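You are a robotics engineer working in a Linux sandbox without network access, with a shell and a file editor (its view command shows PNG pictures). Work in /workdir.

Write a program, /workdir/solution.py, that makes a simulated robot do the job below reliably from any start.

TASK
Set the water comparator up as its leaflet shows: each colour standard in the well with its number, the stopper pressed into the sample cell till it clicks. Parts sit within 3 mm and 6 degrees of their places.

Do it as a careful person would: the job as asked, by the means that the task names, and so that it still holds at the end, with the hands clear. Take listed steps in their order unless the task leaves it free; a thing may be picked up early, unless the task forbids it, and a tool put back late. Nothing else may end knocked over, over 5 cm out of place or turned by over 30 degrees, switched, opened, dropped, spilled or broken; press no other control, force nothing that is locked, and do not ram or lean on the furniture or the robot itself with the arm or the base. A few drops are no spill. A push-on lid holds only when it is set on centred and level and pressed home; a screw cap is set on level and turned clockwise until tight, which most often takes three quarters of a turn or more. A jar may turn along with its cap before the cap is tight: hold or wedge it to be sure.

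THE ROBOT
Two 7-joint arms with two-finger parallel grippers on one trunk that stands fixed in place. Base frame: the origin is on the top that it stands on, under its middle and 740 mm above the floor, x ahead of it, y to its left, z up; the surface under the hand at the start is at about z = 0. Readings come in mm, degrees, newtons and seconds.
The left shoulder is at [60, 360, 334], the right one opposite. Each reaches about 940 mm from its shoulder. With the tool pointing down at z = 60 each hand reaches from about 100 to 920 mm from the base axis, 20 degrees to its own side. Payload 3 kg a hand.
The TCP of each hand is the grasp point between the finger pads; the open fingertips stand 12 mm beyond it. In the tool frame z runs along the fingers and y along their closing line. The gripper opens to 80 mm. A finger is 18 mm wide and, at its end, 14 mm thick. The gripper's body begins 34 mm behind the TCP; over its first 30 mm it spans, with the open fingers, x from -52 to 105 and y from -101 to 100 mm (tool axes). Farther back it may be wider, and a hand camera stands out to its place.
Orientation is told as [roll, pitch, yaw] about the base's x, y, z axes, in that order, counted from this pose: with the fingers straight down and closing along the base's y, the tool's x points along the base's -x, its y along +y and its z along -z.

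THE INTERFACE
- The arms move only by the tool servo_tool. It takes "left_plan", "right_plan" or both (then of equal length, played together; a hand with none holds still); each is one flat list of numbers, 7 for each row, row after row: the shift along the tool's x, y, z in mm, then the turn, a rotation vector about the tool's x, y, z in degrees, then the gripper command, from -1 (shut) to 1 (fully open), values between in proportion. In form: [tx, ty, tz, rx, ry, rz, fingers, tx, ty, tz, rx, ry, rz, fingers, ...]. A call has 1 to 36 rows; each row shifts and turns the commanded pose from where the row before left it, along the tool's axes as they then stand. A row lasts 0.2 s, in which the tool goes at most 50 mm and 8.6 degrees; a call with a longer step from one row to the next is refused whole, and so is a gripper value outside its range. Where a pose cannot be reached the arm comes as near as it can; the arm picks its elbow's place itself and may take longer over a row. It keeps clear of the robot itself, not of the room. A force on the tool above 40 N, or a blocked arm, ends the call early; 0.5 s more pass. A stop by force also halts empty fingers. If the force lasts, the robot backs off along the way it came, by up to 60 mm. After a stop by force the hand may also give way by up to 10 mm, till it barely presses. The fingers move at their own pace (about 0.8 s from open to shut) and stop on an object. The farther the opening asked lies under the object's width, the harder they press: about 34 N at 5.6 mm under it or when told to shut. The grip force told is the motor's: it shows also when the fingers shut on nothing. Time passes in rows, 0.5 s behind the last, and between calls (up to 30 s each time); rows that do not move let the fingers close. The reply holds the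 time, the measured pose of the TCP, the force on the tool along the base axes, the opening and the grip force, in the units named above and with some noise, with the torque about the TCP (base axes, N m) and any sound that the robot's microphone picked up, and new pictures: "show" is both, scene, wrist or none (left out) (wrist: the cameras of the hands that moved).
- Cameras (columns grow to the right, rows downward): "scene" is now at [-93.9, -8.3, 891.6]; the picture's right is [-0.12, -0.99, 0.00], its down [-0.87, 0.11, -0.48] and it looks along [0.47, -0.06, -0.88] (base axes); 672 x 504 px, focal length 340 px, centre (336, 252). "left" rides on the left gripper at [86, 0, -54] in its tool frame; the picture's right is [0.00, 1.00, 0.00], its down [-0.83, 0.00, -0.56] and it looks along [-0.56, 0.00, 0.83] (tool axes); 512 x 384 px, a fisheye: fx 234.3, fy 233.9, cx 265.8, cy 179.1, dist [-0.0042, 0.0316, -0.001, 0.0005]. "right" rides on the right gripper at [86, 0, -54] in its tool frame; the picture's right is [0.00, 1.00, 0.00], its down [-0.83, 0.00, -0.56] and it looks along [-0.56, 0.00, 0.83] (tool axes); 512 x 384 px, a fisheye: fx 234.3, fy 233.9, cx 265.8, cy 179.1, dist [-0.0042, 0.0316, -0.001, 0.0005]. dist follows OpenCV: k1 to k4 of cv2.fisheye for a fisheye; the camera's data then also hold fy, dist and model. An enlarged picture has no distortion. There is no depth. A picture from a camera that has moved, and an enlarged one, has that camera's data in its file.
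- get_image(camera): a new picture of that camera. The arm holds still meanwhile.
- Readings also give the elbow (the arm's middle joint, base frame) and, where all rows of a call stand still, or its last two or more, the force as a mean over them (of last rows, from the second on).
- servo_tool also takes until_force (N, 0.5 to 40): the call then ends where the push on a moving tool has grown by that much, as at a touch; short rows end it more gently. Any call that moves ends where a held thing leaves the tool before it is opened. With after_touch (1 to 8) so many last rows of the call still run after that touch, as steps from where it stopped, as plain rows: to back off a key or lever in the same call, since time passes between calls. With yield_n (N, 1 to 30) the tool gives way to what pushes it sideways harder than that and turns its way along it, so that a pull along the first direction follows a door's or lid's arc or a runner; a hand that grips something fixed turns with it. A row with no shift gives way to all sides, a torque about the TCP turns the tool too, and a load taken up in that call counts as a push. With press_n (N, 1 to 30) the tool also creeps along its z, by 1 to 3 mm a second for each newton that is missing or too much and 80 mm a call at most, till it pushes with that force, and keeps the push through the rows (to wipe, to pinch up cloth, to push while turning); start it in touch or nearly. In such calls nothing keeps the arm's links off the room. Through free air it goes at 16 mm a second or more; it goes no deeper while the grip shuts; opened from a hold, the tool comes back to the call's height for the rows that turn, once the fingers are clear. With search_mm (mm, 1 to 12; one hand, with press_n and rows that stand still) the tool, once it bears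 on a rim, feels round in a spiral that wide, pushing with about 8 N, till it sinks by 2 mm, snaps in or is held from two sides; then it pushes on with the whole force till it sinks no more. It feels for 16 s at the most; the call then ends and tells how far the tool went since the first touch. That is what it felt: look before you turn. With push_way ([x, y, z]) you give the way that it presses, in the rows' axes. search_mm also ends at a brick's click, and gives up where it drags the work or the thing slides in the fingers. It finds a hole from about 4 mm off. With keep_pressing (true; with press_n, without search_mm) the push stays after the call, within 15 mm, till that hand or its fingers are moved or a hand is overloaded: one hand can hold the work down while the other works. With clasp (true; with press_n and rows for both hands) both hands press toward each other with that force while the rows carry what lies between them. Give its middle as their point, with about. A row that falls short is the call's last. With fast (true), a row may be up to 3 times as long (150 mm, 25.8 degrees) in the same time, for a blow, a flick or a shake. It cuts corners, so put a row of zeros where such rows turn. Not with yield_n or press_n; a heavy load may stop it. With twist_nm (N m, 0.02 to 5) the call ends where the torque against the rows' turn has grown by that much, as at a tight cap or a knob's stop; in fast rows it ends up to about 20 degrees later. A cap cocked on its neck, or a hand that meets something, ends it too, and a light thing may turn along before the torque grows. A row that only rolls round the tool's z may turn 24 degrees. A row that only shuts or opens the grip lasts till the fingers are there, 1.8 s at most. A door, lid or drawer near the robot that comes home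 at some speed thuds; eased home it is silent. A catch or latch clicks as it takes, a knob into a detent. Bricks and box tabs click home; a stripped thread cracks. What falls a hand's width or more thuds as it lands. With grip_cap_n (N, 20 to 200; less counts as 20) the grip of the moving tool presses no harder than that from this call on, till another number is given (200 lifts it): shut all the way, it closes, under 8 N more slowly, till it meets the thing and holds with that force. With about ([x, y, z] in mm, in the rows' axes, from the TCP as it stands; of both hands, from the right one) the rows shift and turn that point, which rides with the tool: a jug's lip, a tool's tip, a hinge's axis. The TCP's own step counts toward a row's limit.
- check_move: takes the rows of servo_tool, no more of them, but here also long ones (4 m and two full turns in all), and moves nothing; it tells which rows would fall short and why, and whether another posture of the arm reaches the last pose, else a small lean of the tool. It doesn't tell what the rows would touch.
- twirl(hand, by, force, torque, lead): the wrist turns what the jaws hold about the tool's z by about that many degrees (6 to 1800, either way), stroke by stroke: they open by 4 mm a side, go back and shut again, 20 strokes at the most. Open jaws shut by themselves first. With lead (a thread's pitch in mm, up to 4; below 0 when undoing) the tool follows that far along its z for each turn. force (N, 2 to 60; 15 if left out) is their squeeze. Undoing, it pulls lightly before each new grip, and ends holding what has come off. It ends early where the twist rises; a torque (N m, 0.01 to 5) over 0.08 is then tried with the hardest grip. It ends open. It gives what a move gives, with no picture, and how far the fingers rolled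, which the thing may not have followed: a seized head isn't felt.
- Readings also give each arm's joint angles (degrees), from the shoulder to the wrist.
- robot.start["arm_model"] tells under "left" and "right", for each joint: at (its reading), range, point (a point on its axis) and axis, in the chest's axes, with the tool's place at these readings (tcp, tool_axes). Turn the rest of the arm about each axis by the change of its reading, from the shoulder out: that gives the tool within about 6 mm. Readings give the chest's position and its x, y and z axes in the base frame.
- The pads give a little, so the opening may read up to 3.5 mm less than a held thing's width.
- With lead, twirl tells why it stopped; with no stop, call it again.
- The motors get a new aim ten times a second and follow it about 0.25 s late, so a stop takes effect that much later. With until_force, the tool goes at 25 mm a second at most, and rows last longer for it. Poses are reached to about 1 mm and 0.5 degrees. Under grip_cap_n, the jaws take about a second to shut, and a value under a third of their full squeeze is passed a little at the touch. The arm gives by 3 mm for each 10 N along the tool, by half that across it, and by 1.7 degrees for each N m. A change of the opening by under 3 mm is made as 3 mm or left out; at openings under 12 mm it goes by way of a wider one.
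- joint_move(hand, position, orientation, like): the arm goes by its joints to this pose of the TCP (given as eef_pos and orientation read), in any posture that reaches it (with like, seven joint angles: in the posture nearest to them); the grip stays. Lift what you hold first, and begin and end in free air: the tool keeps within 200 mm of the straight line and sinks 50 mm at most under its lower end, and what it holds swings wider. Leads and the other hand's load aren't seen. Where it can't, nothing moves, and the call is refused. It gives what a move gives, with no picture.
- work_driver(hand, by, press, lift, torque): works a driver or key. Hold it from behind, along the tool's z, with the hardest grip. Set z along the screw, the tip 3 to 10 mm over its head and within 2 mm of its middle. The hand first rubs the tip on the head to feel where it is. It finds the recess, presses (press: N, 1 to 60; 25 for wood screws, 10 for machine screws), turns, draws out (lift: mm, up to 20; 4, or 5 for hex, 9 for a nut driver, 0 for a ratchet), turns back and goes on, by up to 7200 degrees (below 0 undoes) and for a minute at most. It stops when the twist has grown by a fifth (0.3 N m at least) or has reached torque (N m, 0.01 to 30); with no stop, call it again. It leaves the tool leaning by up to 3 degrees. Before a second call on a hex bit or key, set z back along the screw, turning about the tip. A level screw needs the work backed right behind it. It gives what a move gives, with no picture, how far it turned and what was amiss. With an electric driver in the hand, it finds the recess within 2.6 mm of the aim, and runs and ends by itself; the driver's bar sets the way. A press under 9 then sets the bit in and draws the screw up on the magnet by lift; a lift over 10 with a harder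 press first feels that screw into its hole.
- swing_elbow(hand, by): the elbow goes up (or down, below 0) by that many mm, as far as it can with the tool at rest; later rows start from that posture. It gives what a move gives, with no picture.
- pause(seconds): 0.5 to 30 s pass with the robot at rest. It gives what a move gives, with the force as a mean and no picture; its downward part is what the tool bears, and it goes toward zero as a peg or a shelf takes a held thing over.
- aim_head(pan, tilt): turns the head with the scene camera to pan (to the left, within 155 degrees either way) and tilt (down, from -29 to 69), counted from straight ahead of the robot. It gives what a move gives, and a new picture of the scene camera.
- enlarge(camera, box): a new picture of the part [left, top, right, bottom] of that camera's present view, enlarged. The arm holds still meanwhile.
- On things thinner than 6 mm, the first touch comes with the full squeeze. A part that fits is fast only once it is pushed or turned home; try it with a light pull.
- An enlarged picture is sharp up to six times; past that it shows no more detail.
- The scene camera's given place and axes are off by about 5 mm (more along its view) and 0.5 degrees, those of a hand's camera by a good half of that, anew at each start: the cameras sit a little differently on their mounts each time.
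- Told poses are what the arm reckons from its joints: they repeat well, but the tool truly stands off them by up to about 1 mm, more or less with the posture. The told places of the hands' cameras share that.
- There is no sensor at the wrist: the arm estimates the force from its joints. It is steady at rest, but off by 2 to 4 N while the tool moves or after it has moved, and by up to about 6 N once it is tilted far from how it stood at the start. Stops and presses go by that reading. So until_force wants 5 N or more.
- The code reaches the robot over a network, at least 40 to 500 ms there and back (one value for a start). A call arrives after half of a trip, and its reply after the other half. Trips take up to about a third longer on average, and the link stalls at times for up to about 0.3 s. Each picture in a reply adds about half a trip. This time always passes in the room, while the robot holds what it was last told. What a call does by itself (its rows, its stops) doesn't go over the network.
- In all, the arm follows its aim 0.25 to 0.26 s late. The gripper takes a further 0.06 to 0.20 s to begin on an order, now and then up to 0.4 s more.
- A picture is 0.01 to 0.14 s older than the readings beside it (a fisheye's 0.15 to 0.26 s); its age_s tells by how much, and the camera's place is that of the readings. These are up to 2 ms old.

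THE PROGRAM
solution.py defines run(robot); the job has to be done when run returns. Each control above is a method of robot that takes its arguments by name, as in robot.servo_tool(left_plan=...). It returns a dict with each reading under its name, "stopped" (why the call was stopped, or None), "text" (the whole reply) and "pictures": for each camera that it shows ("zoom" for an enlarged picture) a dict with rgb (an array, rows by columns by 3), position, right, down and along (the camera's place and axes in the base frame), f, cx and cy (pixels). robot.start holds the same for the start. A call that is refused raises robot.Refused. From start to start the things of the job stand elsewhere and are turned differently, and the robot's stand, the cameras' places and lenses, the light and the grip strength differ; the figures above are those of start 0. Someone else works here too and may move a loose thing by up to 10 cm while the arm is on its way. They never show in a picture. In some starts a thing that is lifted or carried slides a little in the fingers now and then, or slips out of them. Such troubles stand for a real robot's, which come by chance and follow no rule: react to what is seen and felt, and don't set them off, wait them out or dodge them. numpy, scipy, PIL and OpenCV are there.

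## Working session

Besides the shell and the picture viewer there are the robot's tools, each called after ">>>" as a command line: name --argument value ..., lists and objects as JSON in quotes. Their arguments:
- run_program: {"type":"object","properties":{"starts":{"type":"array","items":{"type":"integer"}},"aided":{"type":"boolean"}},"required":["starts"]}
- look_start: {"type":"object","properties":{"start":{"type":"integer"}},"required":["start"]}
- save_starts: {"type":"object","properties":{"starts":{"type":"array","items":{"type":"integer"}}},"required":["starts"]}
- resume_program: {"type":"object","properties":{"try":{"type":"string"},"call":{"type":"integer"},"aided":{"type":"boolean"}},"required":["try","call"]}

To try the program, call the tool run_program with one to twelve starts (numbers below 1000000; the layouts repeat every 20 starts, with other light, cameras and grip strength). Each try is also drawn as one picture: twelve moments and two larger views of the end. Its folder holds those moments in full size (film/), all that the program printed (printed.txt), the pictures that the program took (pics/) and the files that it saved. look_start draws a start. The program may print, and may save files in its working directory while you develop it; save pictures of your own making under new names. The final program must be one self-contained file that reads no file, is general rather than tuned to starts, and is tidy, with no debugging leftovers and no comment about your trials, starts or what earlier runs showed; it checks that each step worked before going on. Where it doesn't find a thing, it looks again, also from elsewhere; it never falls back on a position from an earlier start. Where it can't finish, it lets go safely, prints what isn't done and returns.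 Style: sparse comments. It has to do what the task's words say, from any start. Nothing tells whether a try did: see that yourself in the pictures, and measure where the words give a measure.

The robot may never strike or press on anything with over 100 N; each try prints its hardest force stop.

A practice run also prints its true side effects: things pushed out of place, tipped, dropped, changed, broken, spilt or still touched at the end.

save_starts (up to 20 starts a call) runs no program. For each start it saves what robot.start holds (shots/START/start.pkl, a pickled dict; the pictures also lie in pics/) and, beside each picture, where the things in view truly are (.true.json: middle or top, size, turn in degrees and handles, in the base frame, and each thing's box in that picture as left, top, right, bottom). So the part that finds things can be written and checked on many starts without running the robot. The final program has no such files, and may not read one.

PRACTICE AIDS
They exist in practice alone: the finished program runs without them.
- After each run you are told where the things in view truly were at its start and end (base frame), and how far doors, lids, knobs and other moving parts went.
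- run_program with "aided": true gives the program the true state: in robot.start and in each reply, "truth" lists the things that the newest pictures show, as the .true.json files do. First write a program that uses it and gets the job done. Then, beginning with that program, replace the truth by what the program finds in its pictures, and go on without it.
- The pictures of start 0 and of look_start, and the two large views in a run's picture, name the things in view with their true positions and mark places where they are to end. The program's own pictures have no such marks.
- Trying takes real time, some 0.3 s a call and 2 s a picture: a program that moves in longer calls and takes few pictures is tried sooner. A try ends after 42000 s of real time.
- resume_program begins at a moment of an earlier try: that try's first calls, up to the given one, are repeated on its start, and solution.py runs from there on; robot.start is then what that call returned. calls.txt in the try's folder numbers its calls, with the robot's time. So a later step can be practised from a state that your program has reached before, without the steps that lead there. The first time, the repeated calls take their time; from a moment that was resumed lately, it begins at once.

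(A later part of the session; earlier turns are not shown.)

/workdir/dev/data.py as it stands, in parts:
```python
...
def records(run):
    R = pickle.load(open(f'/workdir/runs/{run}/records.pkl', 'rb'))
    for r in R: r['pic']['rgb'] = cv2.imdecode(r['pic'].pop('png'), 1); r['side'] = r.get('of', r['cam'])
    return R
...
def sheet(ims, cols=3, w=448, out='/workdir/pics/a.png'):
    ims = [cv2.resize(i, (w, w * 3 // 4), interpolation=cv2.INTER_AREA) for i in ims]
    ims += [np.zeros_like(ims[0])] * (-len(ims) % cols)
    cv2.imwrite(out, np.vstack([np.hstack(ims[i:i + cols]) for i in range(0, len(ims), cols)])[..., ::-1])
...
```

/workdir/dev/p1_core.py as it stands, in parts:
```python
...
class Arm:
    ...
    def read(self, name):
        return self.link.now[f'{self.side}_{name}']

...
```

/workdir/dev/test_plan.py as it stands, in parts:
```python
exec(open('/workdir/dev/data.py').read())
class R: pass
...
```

```bash
cd /workdir && cat dev/p2a_view.py dev/p2b_see.py
```

```text
# ---------------------------------------------------------------- pictures

def told_pose(picture):
    axes = np.column_stack([picture[k] for k in ('right', 'down', 'along')])
    return frame(picture['position'], Rotation.from_matrix(axes).as_matrix())


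class View:
    """A picture with its camera, which stands at the told pose unless a better one is given."""

    def __init__(self, picture, pose=None):
        self.rgb = picture['rgb']
        self.pose = told_pose(picture) if pose is None else pose
        self.focal = np.array([picture['f'], picture.get('fy', picture['f'])])
        self.centre = np.array([picture['cx'], picture['cy']]) - 0.5
        self.dist = picture.get('dist')
        self.size = np.array(self.rgb.shape[1::-1])
        self.layers = {}

    @property
    def eye(self):
        return self.pose[:3, 3]

    def bend(self, angle):
        return angle * np.polyval([*self.dist[::-1], 1], angle * angle)

    def pixels(self, points):
        p = (points - self.eye) @ self.pose[:3, :3]
        if self.dist is None:
            flat = p[..., :2] / np.maximum(p[..., 2:], 1e-3)
        else:
            off = norm(p[..., :2], axis=-1, keepdims=True) + 1e-9
            flat = p[..., :2] / off * self.bend(np.minimum(np.arctan2(off, p[..., 2:]), 1.5))
        return flat * self.focal + self.centre

    def rays(self, pixels):
        flat = (np.asarray(pixels, float) - self.centre) / self.focal
        if self.dist is not None:
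            off, angles = norm(flat, axis=-1, keepdims=True) + 1e-9, np.linspace(0, 1.5, 300)
            flat = flat / off * np.tan(np.interp(off, self.bend(angles), angles))
        return unit(np.concatenate([flat, np.ones_like(flat[..., :1])], -1)) @ self.pose[:3, :3].T

    def on_level(self, pixels, height):
        rays = self.rays(pixels)
        return self.eye + rays * (height - self.eye[2]) / np.minimum(rays[..., 2:], -0.05)

    def shows(self, points, border=3):
        uv = self.pixels(points)
        return ((uv > border) & (uv < self.size - 1 - border)).all(-1)

    def scale(self, place):
        """Pixels to the millimetre at a place."""
        return self.focal[0] / norm(place - self.eye)

    def layer(self, key, make):
        if key not in self.layers:
            self.layers[key] = make()
        return self.layers[key]

    def sample(self, image, uv):
        flat = np.clip(uv, -9, 4000).astype(np.float32).reshape(-1, uv.shape[-2], 2)
        parts = [cv2.remap(image, flat[i:i + 30000], None, cv2.INTER_LINEAR) for i in range(0, len(flat), 30000)]
        return np.concatenate(parts).reshape(uv.shape[:-1] + image.shape[2:])

    def slopes(self, blur):
        def make():
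            if blur > 1:
                return cv2.GaussianBlur(self.slopes(1), (0, 0), np.sqrt(blur * blur - 1)) * blur
            soft = cv2.GaussianBlur(self.rgb.astype(np.float32), (0, 0), 0.8)
            du, dv = (cv2.Scharr(soft, -1, *order) / 10 for order in ((1, 0), (0, 1)))
            return np.dstack([(du * du).mean(2), (du * dv).mean(2), (dv * dv).mean(2)])
        return self.layer(('slopes', blur), make)

    def edges(self, points, tangents, blur, contrast=15.0):
        """How well the picture shows an edge along the tangent at each point, from -1 to 1."""
        uv = self.pixels(points)
        u, v = np.moveaxis(unit(self.pixels(points + 0.3 * tangents) - uv), -1, 0)
        uu, mixed, vv = np.moveaxis(self.sample(self.slopes(blur), uv), -1, 0)
        along = np.maximum(u * u * uu + 2 * u * v * mixed + v * v * vv, 0)
        step = np.sqrt(np.maximum(uu + vv - along, 0)) - np.sqrt(along)
        return step / (np.abs(step) + contrast)

    def tint(self, points, colour):
        """How well the picture has this colour at each point, from 0 to 1."""
        hue, width, depth = colour

        def make():
            soft = cv2.GaussianBlur(self.rgb.astype(np.float32), (0, 0), 1)
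            shade, rich, bright = cv2.split(cv2.cvtColor(soft, cv2.COLOR_RGB2HSV))
            if hue is None:
                return np.clip((0.3 - rich) / 0.12, 0, 1) * np.clip((bright - 50) / 30, 0, 1)
            near = np.exp(-(wrap(shade - hue) / width) ** 4)
            return near * np.clip((rich / depth - 0.7) * 2, 0, 1) * np.clip((bright - 20) / 25, 0, 1)
        return self.sample(self.layer(colour, make), self.pixels(points))


def top_view(views, low, high, step):
    """Pictures from one eye, later ones over earlier ones, as one that looks straight down."""
    points, eye = grid(low, high, step), views[0].eye
    rgb = np.zeros(points.shape, np.float32)
    for view in views:
        uv = view.pixels(points)
        share = np.clip(np.minimum(uv, view.size - 1 - uv).min(-1, keepdims=True) / 12, 0, 1)
        rgb += share * (view.sample(view.rgb, uv) - rgb)
    cy, cx = (eye[:2] - low) / step + 0.5
    return View(dict(rgb=rgb, f=eye[2] / step, cx=cx, cy=cy), frame(eye, turn(90, 0, 180)))


def climb(score, spread, blurs, rounds=7, count=160):
    """Finds the offsets that score best, by sampling ever closer round the best ones so far."""
    random = np.random.default_rng(0)
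    spread = np.asarray(spread, float)
    mean, shape = np.zeros(len(spread)), np.eye(len(spread))
    for blur in blurs:
        for _ in range(rounds):
            tries = mean + random.standard_normal((count, len(spread))) @ np.linalg.cholesky(shape).T
            tries[0] = mean
            best = tries[np.argsort(-score(tries * spread, blur))[:count // 6]]
            steps = best - mean
            shape = 0.25 * shape + 0.75 * steps.T @ steps / len(best) + 1e-9 * np.eye(len(spread))
            mean = best.mean(0)
        shape *= 2.5
    return mean * spread, float(score(mean[None] * spread, blurs[-1])[0])


def nudged(pose, offsets, pivot=(0, 0, 0)):
    """The pose shifted and turned about pivot, in its own axes, by each row of six offsets."""
    steps = np.tile(np.eye(4), (len(offsets), 1, 1))
    steps[:, :3, :3] = Rotation.from_rotvec(offsets[:, 3:], degrees=True).as_matrix()
    steps[:, :3, 3] = offsets[:, :3] + pivot - steps[:, :3, :3] @ np.asarray(pivot, float)
    return pose @ steps


def strokes(lines, step):
    """Points and tangents along straight lines."""
    points, tangents = [], []
    for a, b in np.asarray(lines, float):
        count = max(1, int(norm(b - a) / step))
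        points.append(a + np.outer((np.arange(count) + 0.5) / count, b - a))
        tangents.append(np.tile(unit(b - a), (count, 1)))
    return np.vstack(points), np.vstack(tangents)


def placed(poses, points, tangents):
    """Points and tangents, given in a thing's frame, for each of its poses."""
    axes = poses[:, :3, :3].transpose(0, 2, 1)
    return points @ axes + poses[:, None, :3, 3], tangents @ axes


# ---------------------------------------------------------------- fixtures

# Each label on the block: the middle of its ink, half its width and the ink's area.
LABELS = np.array([(-22.7, 116.1, 4, 45), (-22.9, 79.15, 4, 45), (-21.6, 41.9, 4, 32), (-23.85, 0.4, 17, 111),
                   (-22.8, -42.0, 4, 48), (-22.7, -79.1, 4, 46), (-22.95, -116.5, 8, 76)])


def find_board(view):
    """The blue board with the dark block and the pale rack on it, roughly, or None."""
    x, y = np.moveaxis(grid((-160, -380), (160, 380), 5)[..., :2], -1, 0)
    board = (abs(x) < 130) & (abs(y) < 350)
    covered = ((abs(x + 30) < 44) & (abs(y) < 137)) | ((abs(x + 15) < 58) & (abs(y - 250) < 72))
    model = (board & ~covered).astype(np.float32)
    best, found = 0.45 * model.size * model.var(), None
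    for yaw in range(-45, 46, 3):
        pose = frame((380, 0, 0), turn(yaw))
        blue = view.tint(carried(pose, grid((-460, -780), (460, 780), 5) + BOARD_TOP * UP), BOARD_BLUE)
        _, fit, _, (v, u) = cv2.minMaxLoc(cv2.matchTemplate(blue, model, cv2.TM_CCOEFF))
        if fit > best:
            best, found = fit, pose @ frame((5 * u - 300, 5 * v - 400, 0))
    return found


def fit_panel(view, guess, corners, spread, blurs):
    """Slides and turns a rectangle on the table till its edges lie on edges of the picture."""
    points, tangents = strokes(list(zip(corners, np.roll(corners, 1, 0))), 10)
    level = frame(guess[:3, 3])

    def poses(offsets):
        return nudged(level, offsets @ np.eye(6)[[0, 1, 5]]) @ inv(level) @ guess
    offset, fit = climb(lambda o, blur: view.edges(*placed(poses(o), points, tangents), blur).mean(1),
                        spread, blurs, count=400)
    return poses(offset[None])[0], fit


def fit_board(view, guess):
    corners = [(x, y, BOARD_TOP) for x, y in ((-130, -350), (-130, 350), (130, 350), (130, -350))]
    return fit_panel(view, guess, corners, (5, 6, 1.5), (5, 2, 1))[0]


def fit_slot(view, block):
    """The block's pose, set right across the slot by the long edges of its top."""
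    corners = [(-32, -135, 0), (-32, 135, 0), (51.3, 135, 0), (51.3, -135, 0)]
    pose = fit_panel(view, block, corners, (1.2, 1.2, 0.5), (2, 1))[0]
    return pose @ frame((0, carried(inv(pose), block[:3, 3])[1], 0))


def fit_leaflet(view, board):
    """The leaflet leans behind the board; its frame lies in the middle of its lower edge."""
    corners = [(0, -210, 0), (0, 210, 0), (0, 210, 303), (0, -210, 303)]
    fits = [fit_panel(view, board @ frame((170, y, 0), turn(0, 29)), corners, (20, 30, 4), (3, 1.5, 1))
            for y in (-120, -60, 0, 60, 120)]
    pose, fit = max(fits, key=lambda f: f[1])
    return pose if fit > 0.3 else None


def ink(view, points, step):
    """How far the picture at these points stands out as thin and light on dark."""
    grey = view.sample(view.layer('grey', lambda: view.rgb.astype(np.float32).mean(2)), view.pixels(points))
    size = int(7 / step) | 1
    ground = cv2.morphologyEx(grey, cv2.MORPH_OPEN, np.ones((size, size)))
    return (grey - ground) / (ground + 15)


def read_labels(view, block):
    """The labels that are in plain sight near their places: their numbers and pixels."""
    numbers, pixels = [], []
    for number, (x, y, half, area) in enumerate(LABELS):
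        at = np.array([x, y, 0.0])
        for _ in range(2):
            patch = carried(block, at + grid((-7, -half - 4), (7, half + 4), 1 / 3))
            grey = view.sample(view.rgb, view.pixels(patch)).astype(float).mean(2)
            rim = np.concatenate([grey[0], grey[-1], grey[:, 0], grey[:, -1]])
            ground = np.median(rim)
            peak = np.percentile(grey, 97) - ground + 1e-6
            weight = np.clip((grey - ground) / peak - 0.2, 0, 0.5) + 1e-9
            centre = np.average(patch, (0, 1), np.broadcast_to(weight[..., None], patch.shape))
            at = carried(inv(block), centre)
        if (view.shows(patch).all() and peak > 0.5 * ground + 8 and rim.max() - ground < 0.45 * peak
                and 0.7 < weight.sum() / 4.5 / area < 1.6):
            numbers.append(number)
            pixels.append(view.pixels(centre))
    return numbers, np.array(pixels)


def match_labels(view, guess, reach, yaws):
    """The block's pose near the guess at which the row of labels fits best."""
    plane = grid((-32, -128), (-14, 128), 1)
    model = np.any([(np.abs(plane[..., :2] - (x, y)) < (3 if half > 10 else 5, half)).all(-1)
                    for x, y, half, _ in LABELS], 0)
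    best, found = -1, guess
    for yaw in yaws:
        pose = guess @ frame(axes=turn(yaw))
        points = carried(pose, grid((-32 - reach, -128 - reach), (-14 + reach, 128 + reach), 1))
        seen = cv2.GaussianBlur(np.clip(ink(view, points, 1), 0, 1), (0, 0), 1.5)
        _, fit, _, (v, u) = cv2.minMaxLoc(cv2.matchTemplate(seen, model.astype(np.float32), cv2.TM_CCOEFF))
        if fit > best:
            best, found = fit, pose @ frame((u - reach, v - reach, 0))
    return found


def fit_block(view, guess, reach=14, yaws=(-3, -1.5, 0, 1.5, 3)):
    """The block's pose as this camera sees it, or None."""
    block = match_labels(view, guess, reach, yaws)
    for _ in range(2):
        numbers, pixels = read_labels(view, block)
        if len(numbers) < 3:
            return None
        marks = LABELS[numbers, :3] * (1, 1, 0)

        def misses(p, start=block):
            pose = start @ frame(p[:3], turn(p[3]))
            off = (view.pixels(carried(pose, marks)) - pixels) / view.scale(pose[:3, 3])
            return np.append(off, (pose[2, 3] - guess[2, 3]) * 0.05)
        fit = least_squares(misses, np.zeros(4), loss='soft_l1', f_scale=0.3)
        block = block @ frame(fit.x[:3], turn(fit.x[3]))
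    return block if np.median(np.abs(fit.fun)) < 0.5 else None


def fit_pads(view, tool, opening):
    """The camera's pose on the hand, from where it sees the finger pads, and how well they match."""
    rim = np.array([[(8.7, 9.2, -4), (8.7, 9.2, 9)], [(8.7, 0, 10), (8.7, 8, 10)], [(-8.7, 0, -4.6), (-8.7, 0, 2)],
                    [(-8.7, 0.5, -4.6), (-8.7, 7.5, -4.6)], [(8, 8, -4.6), (-8, 8, -4.6)]])
    face = np.array([(x, y, z) for x, z in ((8.7, 7), (8.7, 2), (8.7, -3), (0, -4.6), (-5, -4.6)) for y in (1, 6)])
    rim, face = (np.vstack([(p + (0, opening / 2, 0)) * (1, side, 1) for side in (1, -1)]) for p in (rim, face))
    points, tangents = strokes(rim, 1.0)
    grey = cv2.GaussianBlur(view.rgb.astype(np.float32).mean(2), (0, 0), 1.5)
    light = grey / (grey + np.percentile(grey[view.size[1] // 2:], 60))

    def score(offsets, blur):
        poses = nudged(tool, np.hstack([-offsets, 0 * offsets]))
        dark = 1 - view.sample(light, view.pixels(placed(poses, face, face)[0])).mean(1)
        return view.edges(*placed(poses, points, tangents), blur, 40).mean(1) + dark * (blur - 0.6) / 2
    offset, _ = climb(score, (3.5, 3, 3.5), (4, 2, 1), count=300)
    tool = tool @ frame(-offset)
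    return inv(tool) @ view.pose, view.edges(*placed(tool[None], points, tangents), 1).mean()


# ---------------------------------------------------------------- parts

ALWAYS, FROM_ABOVE, FROM_BELOW = (-2, 2), (0.1, 2), (-2, -0.1)


def arc(height, radius, start, end):
    a = np.radians(np.linspace(start, end, max(3, int(radius * (end - start) / 130)) + 1))
    points = np.column_stack([radius * np.cos(a), radius * np.sin(a), np.full_like(a, height)])
    return list(zip(points, points[1:]))


def flanks(low, high, radius):
    return [[(0, y, low), (0, y, high)] for y in (-radius, radius)]


@lru_cache(None)
def outline(part):
    """Edges of a part whose x faces the camera: points, tangents and the sines of the elevations that show them."""
    if part is SCREEN:
        top, foot = ([(2, y, z) for y in (-100, 100)] for z in (70, 0))
        groups = [([top, foot], ALWAYS), (np.array([top]) * (-1, 1, 1), FROM_ABOVE)]
        groups += [(list(zip(top, foot)), ALWAYS)] * 2 + [([[(2, y, 70), (-2, y, 70)] for y in (-100, 100)], ALWAYS)] * 6
    elif part is CELL:
        groups = [(flanks(0, 62, 12) + arc(62, 12, -90, 90) + arc(0, 12, -90, 90) + arc(42, 12.2, -80, 80)
                   + arc(44.5, 12.2, -80, 80) + arc(3.5, 8.7, -80, 80), ALWAYS),
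                  (arc(62, 12, 90, 270) + arc(62, 9.2, 0, 360) + arc(3.5, 8.7, 100, 260), FROM_ABOVE),
                  (arc(0, 12, 90, 270), FROM_BELOW)]
    elif part is STOPPER:
        groups = [(flanks(8, 18, 12.2) + arc(8, 12, -90, 90) + arc(19, 11.5, -90, 90), ALWAYS),
                  (arc(18.7, 11.6, 90, 270), FROM_ABOVE), (arc(0, 9, -50, 50), (-2, 0.9)),
                  (flanks(0, 8, 9.3), (-0.7, 0.5)), (arc(0, 9, 90, 270), FROM_BELOW), (arc(8, 12, 90, 270), (-2, -0.9))]
    else:
        groups = [(flanks(0, 73, 8) + [line for z in (0, 50, 61, 73.5) for line in arc(z, 8, -80, 80)], ALWAYS),
                  (arc(73.6, 7.6, 90, 270) * 2, FROM_ABOVE), (arc(0, 8, 90, 270), FROM_BELOW)]
    drawn = [(*strokes(lines, 4 if part is SCREEN else 2.5), shown) for lines, shown in groups]
    return (np.vstack([d[0] for d in drawn]), np.vstack([d[1] for d in drawn]),
            np.vstack([np.tile(d[2], (len(d[0]), 1)) for d in drawn]))


@lru_cache(None)
def paint(part):
    """Points on and beside a part whose x faces the camera, and whether each should show its colour."""
    if part is SCREEN:
        inside = [(2, y, z) for y in range(-90, 91, 20) for z in (8, 35, 62)]
        beside = [(2, y, z) for y in (-105, 105) for z in (5, 20, 35, 50)]
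    elif part is STOPPER:
        inside = [(r * c, r * s, z) for z, r in ((2, 9), (10, 11), (17, 11), (19, 5))
                  for c, s in ((0.7, -0.7), (1, 0), (0.7, 0.7))]
        beside = [(0, y, z) for y in (-15, 15) for z in (4, 10, 16)]
    else:
        inside = [(6.5, y, z) for y in (-4.5, 4.5) for z in (4, 13, 22, 30, 38, 46, 64, 67, 70, 73)]
        beside = [(0, y, z) for y in (-11, 11) for z in (10, 30, 45, 68)] + [(7.5, y, z) for y in (-3, 3) for z in (53, 58)]
    return np.array(inside + beside, float), np.arange(len(inside + beside)) < len(inside)


def facing(part, poses, eye):
    """The poses turned about the part's axis, as far as that leaves it the same, so that x faces the eye."""
    feet, axes = poses[:, :3, 3], poses[:, :3, 2]
    side = unit(np.cross(axes, eye - feet))
    if part.length:
        side = poses[:, :3, 0] * np.where((side * poses[:, :3, 0]).sum(1, keepdims=True) < 0, -1, 1)
    turned = poses.copy()
    turned[:, :3, 0], turned[:, :3, 1] = np.cross(side, axes), side
    return turned


def scorer(view, part, guess=None, solids=(), every=1):
    """A function that tells how well the picture shows the part at each of some poses, up to about 1."""
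    points, tangents, shown = (a[::every] for a in outline(part))
    spots, inside = paint(part)
    seen, lit = np.ones(len(points)), np.ones(len(spots))
    if guess is not None:
        pose = facing(part, guess[None], view.eye)[0]
        seen, lit = (view.shows(p) & unhidden(view.eye, p, solids) for p in (carried(pose, points), carried(pose, spots)))

    def share(values, weights, least):
        return (values * weights).sum(-1) / np.maximum(weights.sum(-1), least)

    def score(poses, blur):
        poses = facing(part, poses, view.eye)
        lead = poses if guess is None else guess[None]
        rise = (unit(view.eye - lead[:, :3, 3] - lead[:, :3, 2] * part.height / 2) * lead[:, :3, 2]).sum(1)[:, None]
        edges = view.edges(*placed(poses, points, tangents), blur, 8 if part is CELL else 15)
        fit = share(edges, seen * ((rise > shown[:, 0]) & (rise < shown[:, 1])), 0.4 * len(points))
        if part is CELL:
            return fit * 1.5
        tint = view.tint(placed(poses, spots, spots)[0], part.colour)
        coloured = share(tint, lit * inside, 0.4 * inside.sum())
        return fit * (0.5 + 0.5 * coloured) + 0.5 * coloured - 0.3 * share(tint, lit * ~inside, 1)
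    return score


def fit_part(views, part, guess, ways, solids=(), pivot=None, stiffness=0.0):
    """The best pose near the guess and its score. Each way is a likely shift and turn, in base axes."""
    scores = [scorer(view, part, guess, solids) for view in views]
    pivot = frame(middle(part, guess) if pivot is None else pivot)
    ways = np.asarray(ways, float)
    loose = norm(ways[:, :3], axis=1).max() * max(view.scale(pivot[:3, 3]) for view in views)

    def poses(amounts):
        return nudged(pivot, amounts @ ways) @ inv(pivot) @ guess

    def score(amounts, blur):
        return np.mean([s(poses(amounts), blur) for s in scores], 0) - stiffness * (amounts ** 2).sum(1)
    blurs = [blur for blur in (6, 3.5) if blur < loose / 1.5] + [2, 1]
    amounts, fit = climb(score, np.ones(len(ways)), blurs, rounds=len(ways) + 2, count=60 * len(ways))
    return poses(amounts[None])[0], fit


def on_floor(part, pose, reach):
    """The ways in which a part that rests like this can be off."""
    ways = np.diag([reach, reach, 0, 0, 0, 0])[:2]
    if part.length or 45 < lean(pose) < 135:
        ways = np.vstack([ways, [0, 0, 0, 0, 0, reach * (0.4 if part.length else 3 if part is STOPPER else 1.5)]])
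    return ways


def postures(part):
    """The poses in which a part can rest with its middle over the origin."""
    half = frame((0, 0, -part.height / 2))
    if part.length:
        return [frame(part.radius * UP, turn(yaw, 0, 90)) @ half for yaw in range(0, 180, 5)]
    lying = [frame(part.radius * UP, turn(yaw, 90)) @ half for yaw in range(0, 360, 30 if part is STOPPER else 12)]
    return [frame()] + lying + [frame(part.height * UP, turn(0, 180))] * (part is STOPPER)


def candidates(view, part, places, count):
    """The likeliest resting poses of a part over these places, no two of them alike."""
    score, blur = scorer(view, part, every=3), np.clip(round(2 * view.scale(places.mean(0))), 2, 4)
    found = []
    for rest in postures(part):
        core = places + middle(part, rest)
        if part is CELL:
            energy = view.sample(view.slopes(4 * blur), view.pixels(core))
            worth = energy[:, 0] + energy[:, 2] > 60
        else:
            worth = view.tint(places + carried(rest, (0, 0, 0.45 * part.height)), part.colour) > 0.2
        if worth.any():
            poses = np.tile(rest, (worth.sum(), 1, 1))
            poses[:, :3, 3] += places[worth]
            fits = np.concatenate([score(poses[i:i + 4000], blur) for i in range(0, len(poses), 4000)])
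            found += [(fits[i], poses[i]) for i in np.argsort(-fits)[:40]]
    kept = []
    for _, pose in sorted(found, key=lambda f: -f[0]):
        if all(norm(middle(part, pose) - middle(part, k)) > 12 or pose[:3, 2] @ k[:3, 2] < 0.6 for k in kept):
            kept.append(pose)
            if len(kept) == count:
                break
    return kept
```

```bash
cd /workdir && cat dev/p3_plan.py dev/spy.py dev/truth.py dev/data.py
```

```text
# ---------------------------------------------------------------- planning

@dataclass
class Plan:
    """hold is the part's pose in the hand, target its pose when it is let go."""
    arm: Arm
    part: Part
    pick: np.ndarray
    width: float
    opening: float
    hold: np.ndarray
    target: np.ndarray

    @property
    def place(self):
        return self.target @ inv(self.hold)


def grasps(part, pose):
    """Ways to take a part: (cost, tool pose, the part's frame turned to the jaws, width between them)."""
    axis, foot = pose[:3, 2], pose[:3, 3]
    bearing = np.degrees(np.arctan2(axis[1], axis[0]))
    if part.length:
        yaws, pitches = heading(pose) + np.array([0, 180]), (0,)
    elif abs(axis[2]) > 0.98:
        yaws, pitches = np.arange(-180, 180, 15), (0, -12, 12, -25, 25, 35, 45)
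    else:
        yaws, pitches = bearing + np.array([0, 180]), (0, -10, -20, -27, 10, 20, 30, 37, 44)
    if axis[2] > 0.8:
        heights = [part.grip_height]
    elif part is STOPPER:
        heights = [7.0 if axis[2] < -0.8 else 17.0]
    else:
        heights = [part.height - 12, part.height / 2, 12]
    for yaw in yaws:
        turned = axis_frame(foot, axis, turn(yaw)[:, 1])
        for pitch in pitches:
            for rank, height in enumerate(heights):
                cost = (pitch / 20) ** 2 + 0.6 * (pitch != 0) + 2 * rank
                yield cost, tool_frame(foot + height * axis, yaw, pitch), turned, 2 * part.radius
    if abs(axis[2]) < 0.2 and not part.length:
        turned = axis_frame(foot, axis, turn(bearing)[:, 1])
        for yaw in (bearing - 90, bearing + 90):
            yield 6.0, tool_frame(middle(part, pose), yaw), turned, part.height


class Planner:
    def __init__(self, arms, bench):
        self.arms, self.bench = arms, bench

    def robot_solids(self):
        return [s for arm in self.arms for s in arm.body()] + [rod(frame(), 75, 120), rod(frame(), 45, 900)]

    def room(self):
        return self.bench.ground() + self.bench.fixtures()

    def seats(self, part):
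        """Targets, as (cost, pose), that seat a part; best with the hand's camera over the labels."""
        if part.length:
            return [(0, spun(self.bench.seat(part), yaw)) for yaw in (0, 180)]
        return [((yaw / 45) ** 2, spun(self.bench.seat(part), yaw))
                for yaw in range(-180, 180, 15)]

    def spots(self, part, near, tilts):
        """Targets that leave a part on a free, even stretch of the bench, leaning by one of these angles."""
        places = self.bench.places((-190, -330), (110, 330), 10)
        room = np.min([d(places + 15 * UP) for d in self.bench.obstacles(but=(part,)) + self.robot_solids()], 0)
        even = [self.bench.floor(places + 30 * turn(yaw)[:, 0]) == places[:, 2] for yaw in range(0, 360, 45)]
        costs = norm(places - near, axis=1) / 120 + np.maximum(0, 70 - room) / 12 + 2 * (places[:, 2] < BOARD_TOP)
        costs[(room < 42) | ~np.all(even, 0)] = np.inf
        targets = []
        for _ in range(4):
            best = costs.argmin()
            if not np.isfinite(costs[best]):
                break
            for tilt in tilts:
                rest = frame(axes=turn(0, tilt)) @ frame((0, 0, -part.height / 2))
                rest[2, 3] += 3 - carried(rest, part_skin(part))[:, 2].min()
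                cost = costs[best] + abs((tilt + 45) % 90 - 45) / 8
                targets += [(cost, frame(places[best], turn(yaw)) @ rest) for yaw in range(0, 360, 30)]
            costs[norm(places - places[best], axis=1) < 110] = np.inf
        return targets

    def free(self, part, pose, opening, margin):
        """Whether the hand can come straight down to this pose."""
        skin = carried(pose, hand_skin(round(opening)))
        solids = self.bench.obstacles(but=(part,)) + self.robot_solids()
        return all(clearance(skin + rise * UP, solids) > margin for rise in (0, 15, 35, 60))

    def lowered(self, pose, opening):
        """The pose, raised so that the hand stays off what the part lies on; None if the pads miss it then."""
        skin = carried(pose, hand_skin(round(opening)))
        below = self.bench.floor(skin)
        below[below > pose[2, 3]] = BOARD_TOP
        rise = max(0.0, 1.5 + (below - skin[:, 2]).max())
        return shifted(pose, rise * UP) if rise < 9.5 else None

    def sight(self, part, pose, pick):
        """The share of the part that the hand's camera sees from above this grasp."""
        points = carried(pose, part_skin(part))
        points = points[points[:, 2] >= np.median(points[:, 2])]
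        return unhidden(carried(pick, CAMERA) + HOVER * UP, points, self.bench.blinds(part)).mean()

    def fits(self, part, place, width):
        skin = carried(place, hand_skin(round(min(width + 7, 80))))
        solids = self.bench.obstacles(but=(part, CELL) if part is STOPPER else (part,)) + self.robot_solids()
        return clearance(skin, solids) > 2 and clearance(skin, self.bench.ground()) > 1

    def options(self, arm, ways, targets, twist_cost):
        """(cost, way's number, target's number) for all pairs that the arm reaches."""
        def strains(poses, rise):
            both = [shifted(pose, up * UP) for pose in poses for up in (0, rise)]
            return arm.strain(both, self.room()).reshape(-1, 2).max(1)

        pairs, places = [], {}
        ends = np.array([pose for _, pose in targets])
        for index, ((cost, pick, turned, _), strain) in enumerate(zip(ways, strains([w[1] for w in ways], 90))):
            if not np.isfinite(strain):
                continue
            hold = inv(pick) @ turned
            for number, place in enumerate(ends @ inv(hold)):
                if place[2, 2] < -0.3 and abs(place[2, 1]) < 0.3:
                    key = number, tuple(np.round(hold[:3, 2], 2))
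                    places.setdefault(key, place)
                    twist = abs(wrap(heading(place) - heading(pick)))
                    extra = targets[number][0] + (place[2, 2] + 1) * 3 + twist * twist_cost
                    pairs.append((cost + strain + extra, key, index, number))
        strain = dict(zip(places, strains(places.values(), 80))) if places else {}
        return [(cost + strain[key], index, number) for cost, key, index, number in pairs if np.isfinite(strain[key])]

    def plans(self, part, pose, targets):
        """Ways to take the part and bring it to one of the targets, the easiest first."""
        ways = list(grasps(part, pose))
        twist_cost = 0.5 if part.length or (part in STANDARDS and lean(pose) < 10) else 0.008
        options = sorted(((*option, arm) for arm in self.arms if targets
                          for option in self.options(arm, ways, targets, twist_cost)), key=lambda o: o[0])
        given = set()
        for slack, margin, sight, dearer in ((18, 6, 0.8, 8), (12, 3, 0.8, 12), (7, 1, 0.6, 1e3), (7, 1, 0.2, 1e3)):
            picks, places = {}, {}
            for cost, index, number, arm in options:
                _, pick, turned, width = ways[index]
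                opening = min(width + slack, 80)
                if cost > options[0][0] + dearer:
                    break
                if index not in picks:
                    pick = self.lowered(pick, opening)
                    good = pick is not None and self.free(part, pick, opening, margin)
                    picks[index] = pick if good and self.sight(part, pose, pick) > sight else None
                if picks[index] is None or (index, arm) in given:
                    continue
                plan = Plan(arm, part, picks[index], width, opening, inv(picks[index]) @ turned, targets[number][1])
                key = number, tuple(np.round(plan.hold[:3, 2:], 1).ravel())
                if key not in places:
                    places[key] = self.fits(part, plan.place, width)
                if places[key]:
                    given.add((index, arm))
                    yield plan

    def moves(self, part, pose):
        """Plans that bring a part nearer to its seat: into it, else upright, else to where it can be stood up."""
        near, upright = middle(part, pose), (0, -14, 14, -26, 26) if part is STOPPER else (0,)
        if lean(pose) < 10:
            yield from islice(self.plans(part, pose, self.seats(part)), 8)
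        if part.length:
            return
        yield from islice(self.plans(part, pose, self.spots(part, near, upright)), 8)
        for tilts in ((90, -90), (112, -112))[lean(pose) > 135:]:
            spots = sorted(self.spots(part, near, tilts), key=lambda spot: spot[0])
            handy = (spot for spot in spots[::3] if self.can_raise(part, spot[1], upright))
            yield from islice(self.plans(part, pose, list(islice(handy, 6))), 8)

    def can_raise(self, part, pose, tilts):
        axis = unit(pose[:3, 2] * (1, 1, 0))
        centre = middle(part, pose) * (1, 1, 0)
        centre[2] = self.bench.floor(centre)[0] + part.radius
        lying = axis_frame(centre - axis * part.height / 2, axis, np.cross(UP, axis))
        return next(self.plans(part, lying, self.spots(part, centre, tilts)), None) is not None

    def refuge(self, plan):
        """Where a held part can be put down: on a free spot, else where it came from."""
        part, held = plan.part, plan.arm.pose @ plan.hold
        if part.length:
            return min((spun(self.bench.sockets(part)[0], yaw) for yaw in (0, 180)), key=lambda t: angle_between(t, held))
        spots = self.spots(part, held[:3, 3], (0,) if lean(held) < 45 else (90, -90))
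        for _, target in sorted(spots, key=lambda spot: spot[0] + angle_between(spot[1], held) / 20):
            place = target @ inv(plan.hold)
            if self.fits(part, place, plan.width) and np.isfinite(plan.arm.strain([place], self.room())[0]):
                return target
        return plan.pick @ plan.hold

    def route(self, arm, goal):
        """Up, across as low as is safe, and down."""
        start, skin = arm.pose, arm.skin()[::2]
        solids = self.bench.obstacles(but=(arm.load.part,) if arm.load else ()) + self.bench.ground()
        for level in np.arange(min(start[2, 3], goal[2, 3]), 380, 10):
            ends = [shifted(pose, max(0, level - pose[2, 3]) * UP) for pose in (start, goal)]
            if all(clearance(carried(pose, skin), solids) > 12 for pose in [ends[0]] + arm.line(*ends, 15, 10)):
                return [pose for pose, end in zip(ends, (start, goal)) if pose[2, 3] > end[2, 3] + 0.5] + [goal]
        raise Trouble('there is no clear way for the hand')


# ---- dev instrumentation
import sys, pickle, time, traceback
np.set_printoptions(suppress=True, precision=1, linewidth=200)
_run, REC, TRUTH = run, [], {}
def _truth(part):
    t = TRUTH.get(part.name)
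    return t and true_pose(part, t)
def _err(part, pose):
    T = _truth(part)
    return '' if T is None or pose is None else f'err {middle(part, pose) - middle(part, T)} ax {np.degrees(np.arccos(np.clip(pose[:3,2] @ T[:3,2], -1, 1))):.0f}'
_call = Link.__call__
def _spy(self, control, **a):
    r = _call(self, control, **a)
    self.n = getattr(self, 'n', 0) + 1
    for t in r.get('truth', []): TRUTH[t['name'].replace(' colour', '').replace('cell stopper', 'stopper')] = t
    ex = [l[:150] for l in r['text'].split('\n') if l and 'joints allow' not in l and 'stops so far' not in l and not l.startswith(('t:', 'left_', 'right_', 'chest', 'head pan'))]
    if control in ('servo_tool', 'check_move') and (ex and ('fall short' in r['text'] or control == 'servo_tool') or 'until_force' in a or 'press_n' in a):
        s = 'left' if 'left_plan' in a else 'right'
        print(f'      #{self.n} {control}', self.now['t'], s, self.now[s + '_eef_pos'], 'F', self.now[s + '_contact_force'], 'w', self.now[s + '_grip_width'], ex or '')
    for cam, p in r.get('pictures', {}).items():
        q = {k: v for k, v in p.items() if k != 'rgb'}; q['png'] = cv2.imencode('.png', p['rgb'])[1]
        REC.append(dict(n=self.n, tag=sys._getframe(1).f_code.co_name, cam=cam, pic=q, truth=dict(TRUTH), now={k: v for k, v in self.now.items() if k.startswith(('left_', 'right_'))}))
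    return r
Link.__call__ = _spy
def _wrap(cls, name, say):
    f = getattr(cls, name)
    def g(self, *a, **k):
        t0 = time.process_time(); r = f(self, *a, **k); dt = time.process_time() - t0
        s = say(self, r, *a)
        if s: print(f'  [{len(REC) - 1}]', name, s, f'({dt:.0f}s)' if dt > 3 else ''); sys.stdout.flush()
        return r
    setattr(cls, name, g)
_d = lambda part, p: 'None' if p is None else f'{middle(part, p)} lean {lean(p):.0f}'
_wrap(Eyes, 'best', lambda s, r, v, part, g, reach: len(g) and (len(v[0].rgb) == 384 or r[1] < 0.9) and f'{part.name} n{len(g)} {_d(part, r[0])} fit {r[1]:.2f} {_err(part, r[0])}')
_wrap(Eyes, 'block', lambda s, r, v: f'{s.bench.block[:3, 3]} {heading(s.bench.block):.2f}')
_wrap(Eyes, 'overview', lambda s, r: f'board {s.bench.board[:2, 3]} block {s.bench.block[:3, 3]} {heading(s.bench.block):.2f}')
_wrap(Job, 'choose', lambda s, p, part: f'=== {part.name} {p.arm.side} {p.arm.angles(p.pick)[:2].round()} > {p.arm.angles(p.place)[:2].round()} slack {p.opening - p.width} to {_d(part, p.target)} #{s.link.n}')
_wrap(Job, 'check', lambda s, r, v, part: f'{part.name} {s.bench.parts[part][:3, 3] - s.bench.seat(part)[:3, 3]} done {part in s.done}')
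_wrap(Job, 'sink', lambda s, r, p, a: f'height {s.height(p):.1f}')
_wrap(Job, 'press', lambda s, r, p: f'height {s.height(p):.1f} {s.link.sounds}')
_wrap(Job, 'push_home', lambda s, r, p: f'{p.name} {s.link.sounds}')
_wrap(Job, 'take_stock', lambda s, r, v: 'missing ' + str([p.name for p in PARTS if p not in s.bench.parts]) + ' done %d' % len(s.done))
_in = Eyes.in_hand
def _in2(self, views, plan):
    h = plan.hold.copy(); _in(self, views, plan)
    print(f'  [{len(REC) - 1}] in_hand moved', (plan.hold - h)[:3, 3], f'{angle_between(h, plan.hold):.1f}deg', _err(plan.part, plan.arm.pose @ plan.hold))
Eyes.in_hand = _in2
def run(robot):
    out = sys.stdout; sys.stdout = open('log.txt', 'w')
    try: _run(robot)
    except Exception: traceback.print_exc(file=sys.stdout)
    finally:
        pickle.dump(REC, open('records.pkl', 'wb')); sys.stdout.close(); sys.stdout = out
        print(*[l for l in open('log.txt') if not l.startswith(' ')][-8:], sep='')


def true_pose(part, t):
    c = np.array(t['centre'], float)
    if part.length:
        R = turn(t['yaw'], 0, t['tilt'])
    else:
        R = turn(t['yaw'], 0, t['tilt'])
    return frame(c - R[:, 2] * part.height / 2, R)


def from_truth(bench, things):
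    T = {t['name'].replace(' colour', '').replace('cell stopper', 'stopper'): t for t in things}
    if 'blue parts board' in T:
        t = T['blue parts board']; bench.board = frame((*t['centre'][:2], 0), turn(t['yaw'] + 90))
    elif bench.board is None:
        bench.board = frame(np.array(T['opal screen']['centre']) * (1, 1, 0) - (95, -200, 0))
    if 'comparator block' in T:
        t = T['comparator block']; bench.block = frame((*t['centre'][:2], 52), turn(t['yaw'] + 90)) @ frame((-10, 0, 0))
    elif bench.block is None:
        bench.block = bench.board @ frame((-43, 0, 52))
    if 'comparator leaflet' in T:
        t = T['comparator leaflet']; bench.leaflet = frame((*t['centre'][:2], 0), turn(t['yaw'] + 90)) @ frame((-97, 0, 0), turn(0, 29))
    for part in PARTS:
        if part.name in T:
            bench.parts[part] = true_pose(part, T[part.name])
    return T
import pickle, glob, json, time, sys
for _f in ('p1_core','p2a_view','p2b_see','p3_plan','truth'):
    try: exec(open(f'/workdir/dev/{_f}.py').read())
    except FileNotFoundError: pass
def records(run):
    R = pickle.load(open(f'/workdir/runs/{run}/records.pkl', 'rb'))
    for r in R: r['pic']['rgb'] = cv2.imdecode(r['pic'].pop('png'), 1); r['side'] = r.get('of', r['cam'])
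    return R
def tool_of(r, side=None):
    side = side or r['side']; a = r['now'][side + '_orientation']
    return tool_frame(r['now'][side + '_eef_pos'], a[2], a[1], a[0])
RUNS = sorted(d.split('/')[-2] for d in glob.glob('/workdir/runs/*/records.pkl') if d.split('/')[-2][:3] in ('009', '010'))
def draw(view, pts, im=None, col=(0, 255, 0), k=1):
    if im is None: im = cv2.resize(view.rgb, None, fx=k, fy=k, interpolation=cv2.INTER_CUBIC)
    for u, v in (view.pixels(np.asarray(pts, float).reshape(-1, 3)) + 0.5) * k - 0.5:
        if abs(u) < 9000 and abs(v) < 9000: cv2.circle(im, (int(round(u * 8)), int(round(v * 8))), 8, col, -1, cv2.LINE_AA, 3)
    return im
def sheet(ims, cols=3, w=448, out='/workdir/pics/a.png'):
    ims = [cv2.resize(i, (w, w * 3 // 4), interpolation=cv2.INTER_AREA) for i in ims]
    ims += [np.zeros_like(ims[0])] * (-len(ims) % cols)
    cv2.imwrite(out, np.vstack([np.hstack(ims[i:i + cols]) for i in range(0, len(ims), cols)])[..., ::-1])
np.set_printoptions(suppress=True,linewidth=200,precision=2)
def shot(s):
    S=pickle.load(open(f'/workdir/shots/{s}/start.pkl','rb'))
    T=[t for c in ['scene','left','right'] for t in json.load(open(f'/workdir/shots/{s}/pics/000_{c}.true.json'))['things']]
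    return S,T
def hand_view(r, off):
    return View(r['pic'], tool_of(r)@off)
def offsets(R):
    return {r['cam']:fit_pads(View(r['pic']),tool_of(r),80)[0] for r in R if r['tag']=='fingers' and r['cam']!='zoom'}
def mosaic(R,i=0):
    views=[View(r['pic']) for r in R[i:i+4]]; b=Bench(); from_truth(b,R[i]['truth'].values()); c=b.board[:2,3]
    return top_view(views,c-(260,540),c+(190,540),1/1.3), b
```

```bash
cd /workdir && cut -c1-190 runs/011_start3/log.txt | tail -60; ls runs | tail -5; ls runs/011_start3
```

```text
  [8] best stopper n1 [312.  -50.4  87. ] lean 0 fit -0.15 err [-97.  235.6  65. ] ax 0 
  [8] best sample cell n1 [294.7 -49.6  54.5] lean 0 fit 0.39 err [ 68.7 231.4  11.5] ax 0 
  [8] take_stock missing [] done 0 (8s)
  [8] choose === sample cell left [-120.  -12.] > [-15. -12.] slack 18.0 to [304.1 -50.4  54.5] lean 0 #17 
  [9] best sample cell n2 [ 226.2 -280.9   43. ] lean 0 fit 0.92 err [0.2 0.1 0. ] ax 0 
      #20 servo_tool 40.5 left [226.7, -281.4, 64.9] F [0.3, 0.8, -1.0] w 42.0 
  [10] best sample cell n2 [ 226.4 -280.9   43. ] lean 0 fit 0.90 err [0.4 0.1 0. ] ax 0 
  [11] block [304.6 -50.6  51.7] -0.14 
  [11] in_hand moved [-0.6  0.1  0.4] 0.5deg err [ 0.5 -0.3 -0.6] ax 1
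      #27 servo_tool 56.0 left [304.5, -50.7, 78.0] F [0.0, 0.5, 0.2] w 24.0 ["stopped in row 16 (left hand): the force on the tool changed by as much as was asked; the commanded pose now li
  [11] sink height 0.4 
  [12] check sample cell [ 0.  -0.2 -0.7] done True 
  [12] choose === stopper left [-180.   25.] > [-15.  25.] slack 18.0 to [304.6 -50.6  87.2] lean 0 #30 
  [13] best stopper n1 [ 408.7 -285.7   21.5] lean 0 fit 0.97 err [-0.3  0.3 -0.5] ax 0 
      #33 servo_tool 70.8 left [408.1, -286.6, 32.2] F [0.2, 0.3, -1.6] w 42.0 
  [14] best stopper n1 [ 409.1 -285.8   21.5] lean 0 fit 0.53 err [ 0.1  0.2 -0.5] ax 0 
  [14] best stopper n8 [ 410.6 -286.6   24. ] lean 90 fit 0.60 err [ 1.6 -0.6  2. ] ax 90 
  [14] choose === stopper left [-13. -27.] > [30. 37.] slack 18.0 to [ 316.4 -369.6   28.8] lean 26 #35 
  [15] best stopper n1 [ 409.4 -285.7   24. ] lean 90 fit 0.85 err [0.4 0.3 2. ] ax 90 
      #39 servo_tool 86.7 left [401.6, -284.1, 28.6] F [0.8, 2.2, -2.5] w 42.0 
  [16] best stopper n1 [ 409.7 -286.4   24. ] lean 90 fit 0.60 err [ 0.7 -0.4  2. ] ax 90 
  [16] best stopper n11 [ 496.4 -296.2   12. ] lean 90 fit 0.00 err [ 87.4 -10.2 -10. ] ax 90 
the stopper is not where it was seen; looking again
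  [20] overview board [346.4 -49.6] block [304.1 -50.4  51.3] -0.02 
  [20] best teal standard n12 [292.4 148.1  49. ] lean 0 fit 0.84 err [ 0.4 -0.9  0. ] ax 0 
  [20] best teal standard n9 [281.1 143.9  73. ] lean 0 fit 0.53 err [-10.9  -5.1  24. ] ax 0 
  [20] best stopper n1 [298.4 -50.5  86.8] lean 0 fit 0.39 err [-110.6  235.5   64.8] ax 0 
  [20] take_stock missing [] done 1 (3s)
  [20] choose === stopper left [-180.   25.] > [-15.  25.] slack 18.0 to [304.1 -50.4  86.8] lean 0 #47 
  [21] best stopper n1 [ 408.5 -286.1   21.5] lean 0 fit 0.92 err [-0.5 -0.1 -0.5] ax 0 
      #51 servo_tool 119.2 left [408.4, -286.3, 32.4] F [1.2, 0.9, -1.8] w 42.0 
  [22] best stopper n1 [ 409.1 -286.2   21.5] lean 0 fit 0.50 err [ 0.1 -0.2 -0.5] ax 0 
  [22] best stopper n8 [ 410.5 -287.    24. ] lean 90 fit 0.59 err [ 1.5 -1.   2. ] ax 90 
  [22] choose === stopper left [-12. -27.] > [30. 49.] slack 18.0 to [ 256.4 -269.6   27.1] lean 14 #53 
  [23] best stopper n1 [ 409.1 -287.5   24. ] lean 90 fit 0.86 err [ 0.1 -1.5  2. ] ax 90 
Traceback (most recent call last):
  File "solution.py", line 1591, in run
    try: _run(robot)
         ~~~~^^^^^^^
  File "solution.py", line 1508, in run
    job.run()
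    ~~~~~~~^^
  File "solution.py", line 1499, in run
    self.install(part)
    ~~~~~~~~~~~~^^^^^^
  File "solution.py", line 1478, in install
    self.advance(part)
    ~~~~~~~~~~~~^^^^^^
  File "solution.py", line 1454, in advance
    plan = self.choose(part)
  File "solution.py", line 1569, in g
    t0 = time.process_time(); r = f(self, *a, **k); dt = time.process_time() - t0
                                  ~^^^^^^^^^^^^^^^
  File "solution.py", line 1283, in choose
    for plan in self.planner.moves(part, self.bench.parts[part]):
                ~~~~~~~~~~~~~~~~~~^^^^^^^^^^^^^^^^^^^^^^^^^^^^^^
  File "solution.py", line 1052, in moves
    for tilts in ((90, -90), (112, -112))[lean(pose) > 135:]:
                 ~~~~~~~~~~~~~~~~~~~~~~~~^^^^^^^^^^^^^^^^^^^
TypeError: slice indices must be integers or None or have an __index__ method
010_start2
010_start4
010_start5
010_start6
011_start3
calls.txt
film
film.png
log.txt
pics
printed.txt
records.pkl
solution.py
```

```bash
cd /workdir && cat > dev/show.py <<'EOF'
exec(open('/workdir/dev/data.py').read())
run=sys.argv[1]; R=records(run)
idx=[int(a) for a in sys.argv[2:]]
ims=[]
for i in idx:
    im=np.ascontiguousarray(R[i]['pic']['rgb']); cv2.putText(im,str(i),(5,20),0,0.7,(255,255,0),2); ims.append(im)
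sheet(ims,cols=2 if len(ims)<=4 else 3,w=512 if len(ims)<=4 else 448)
EOF
python3 dev/show.py 011_start3 13 14 15 16
```

```text
(no output)
```

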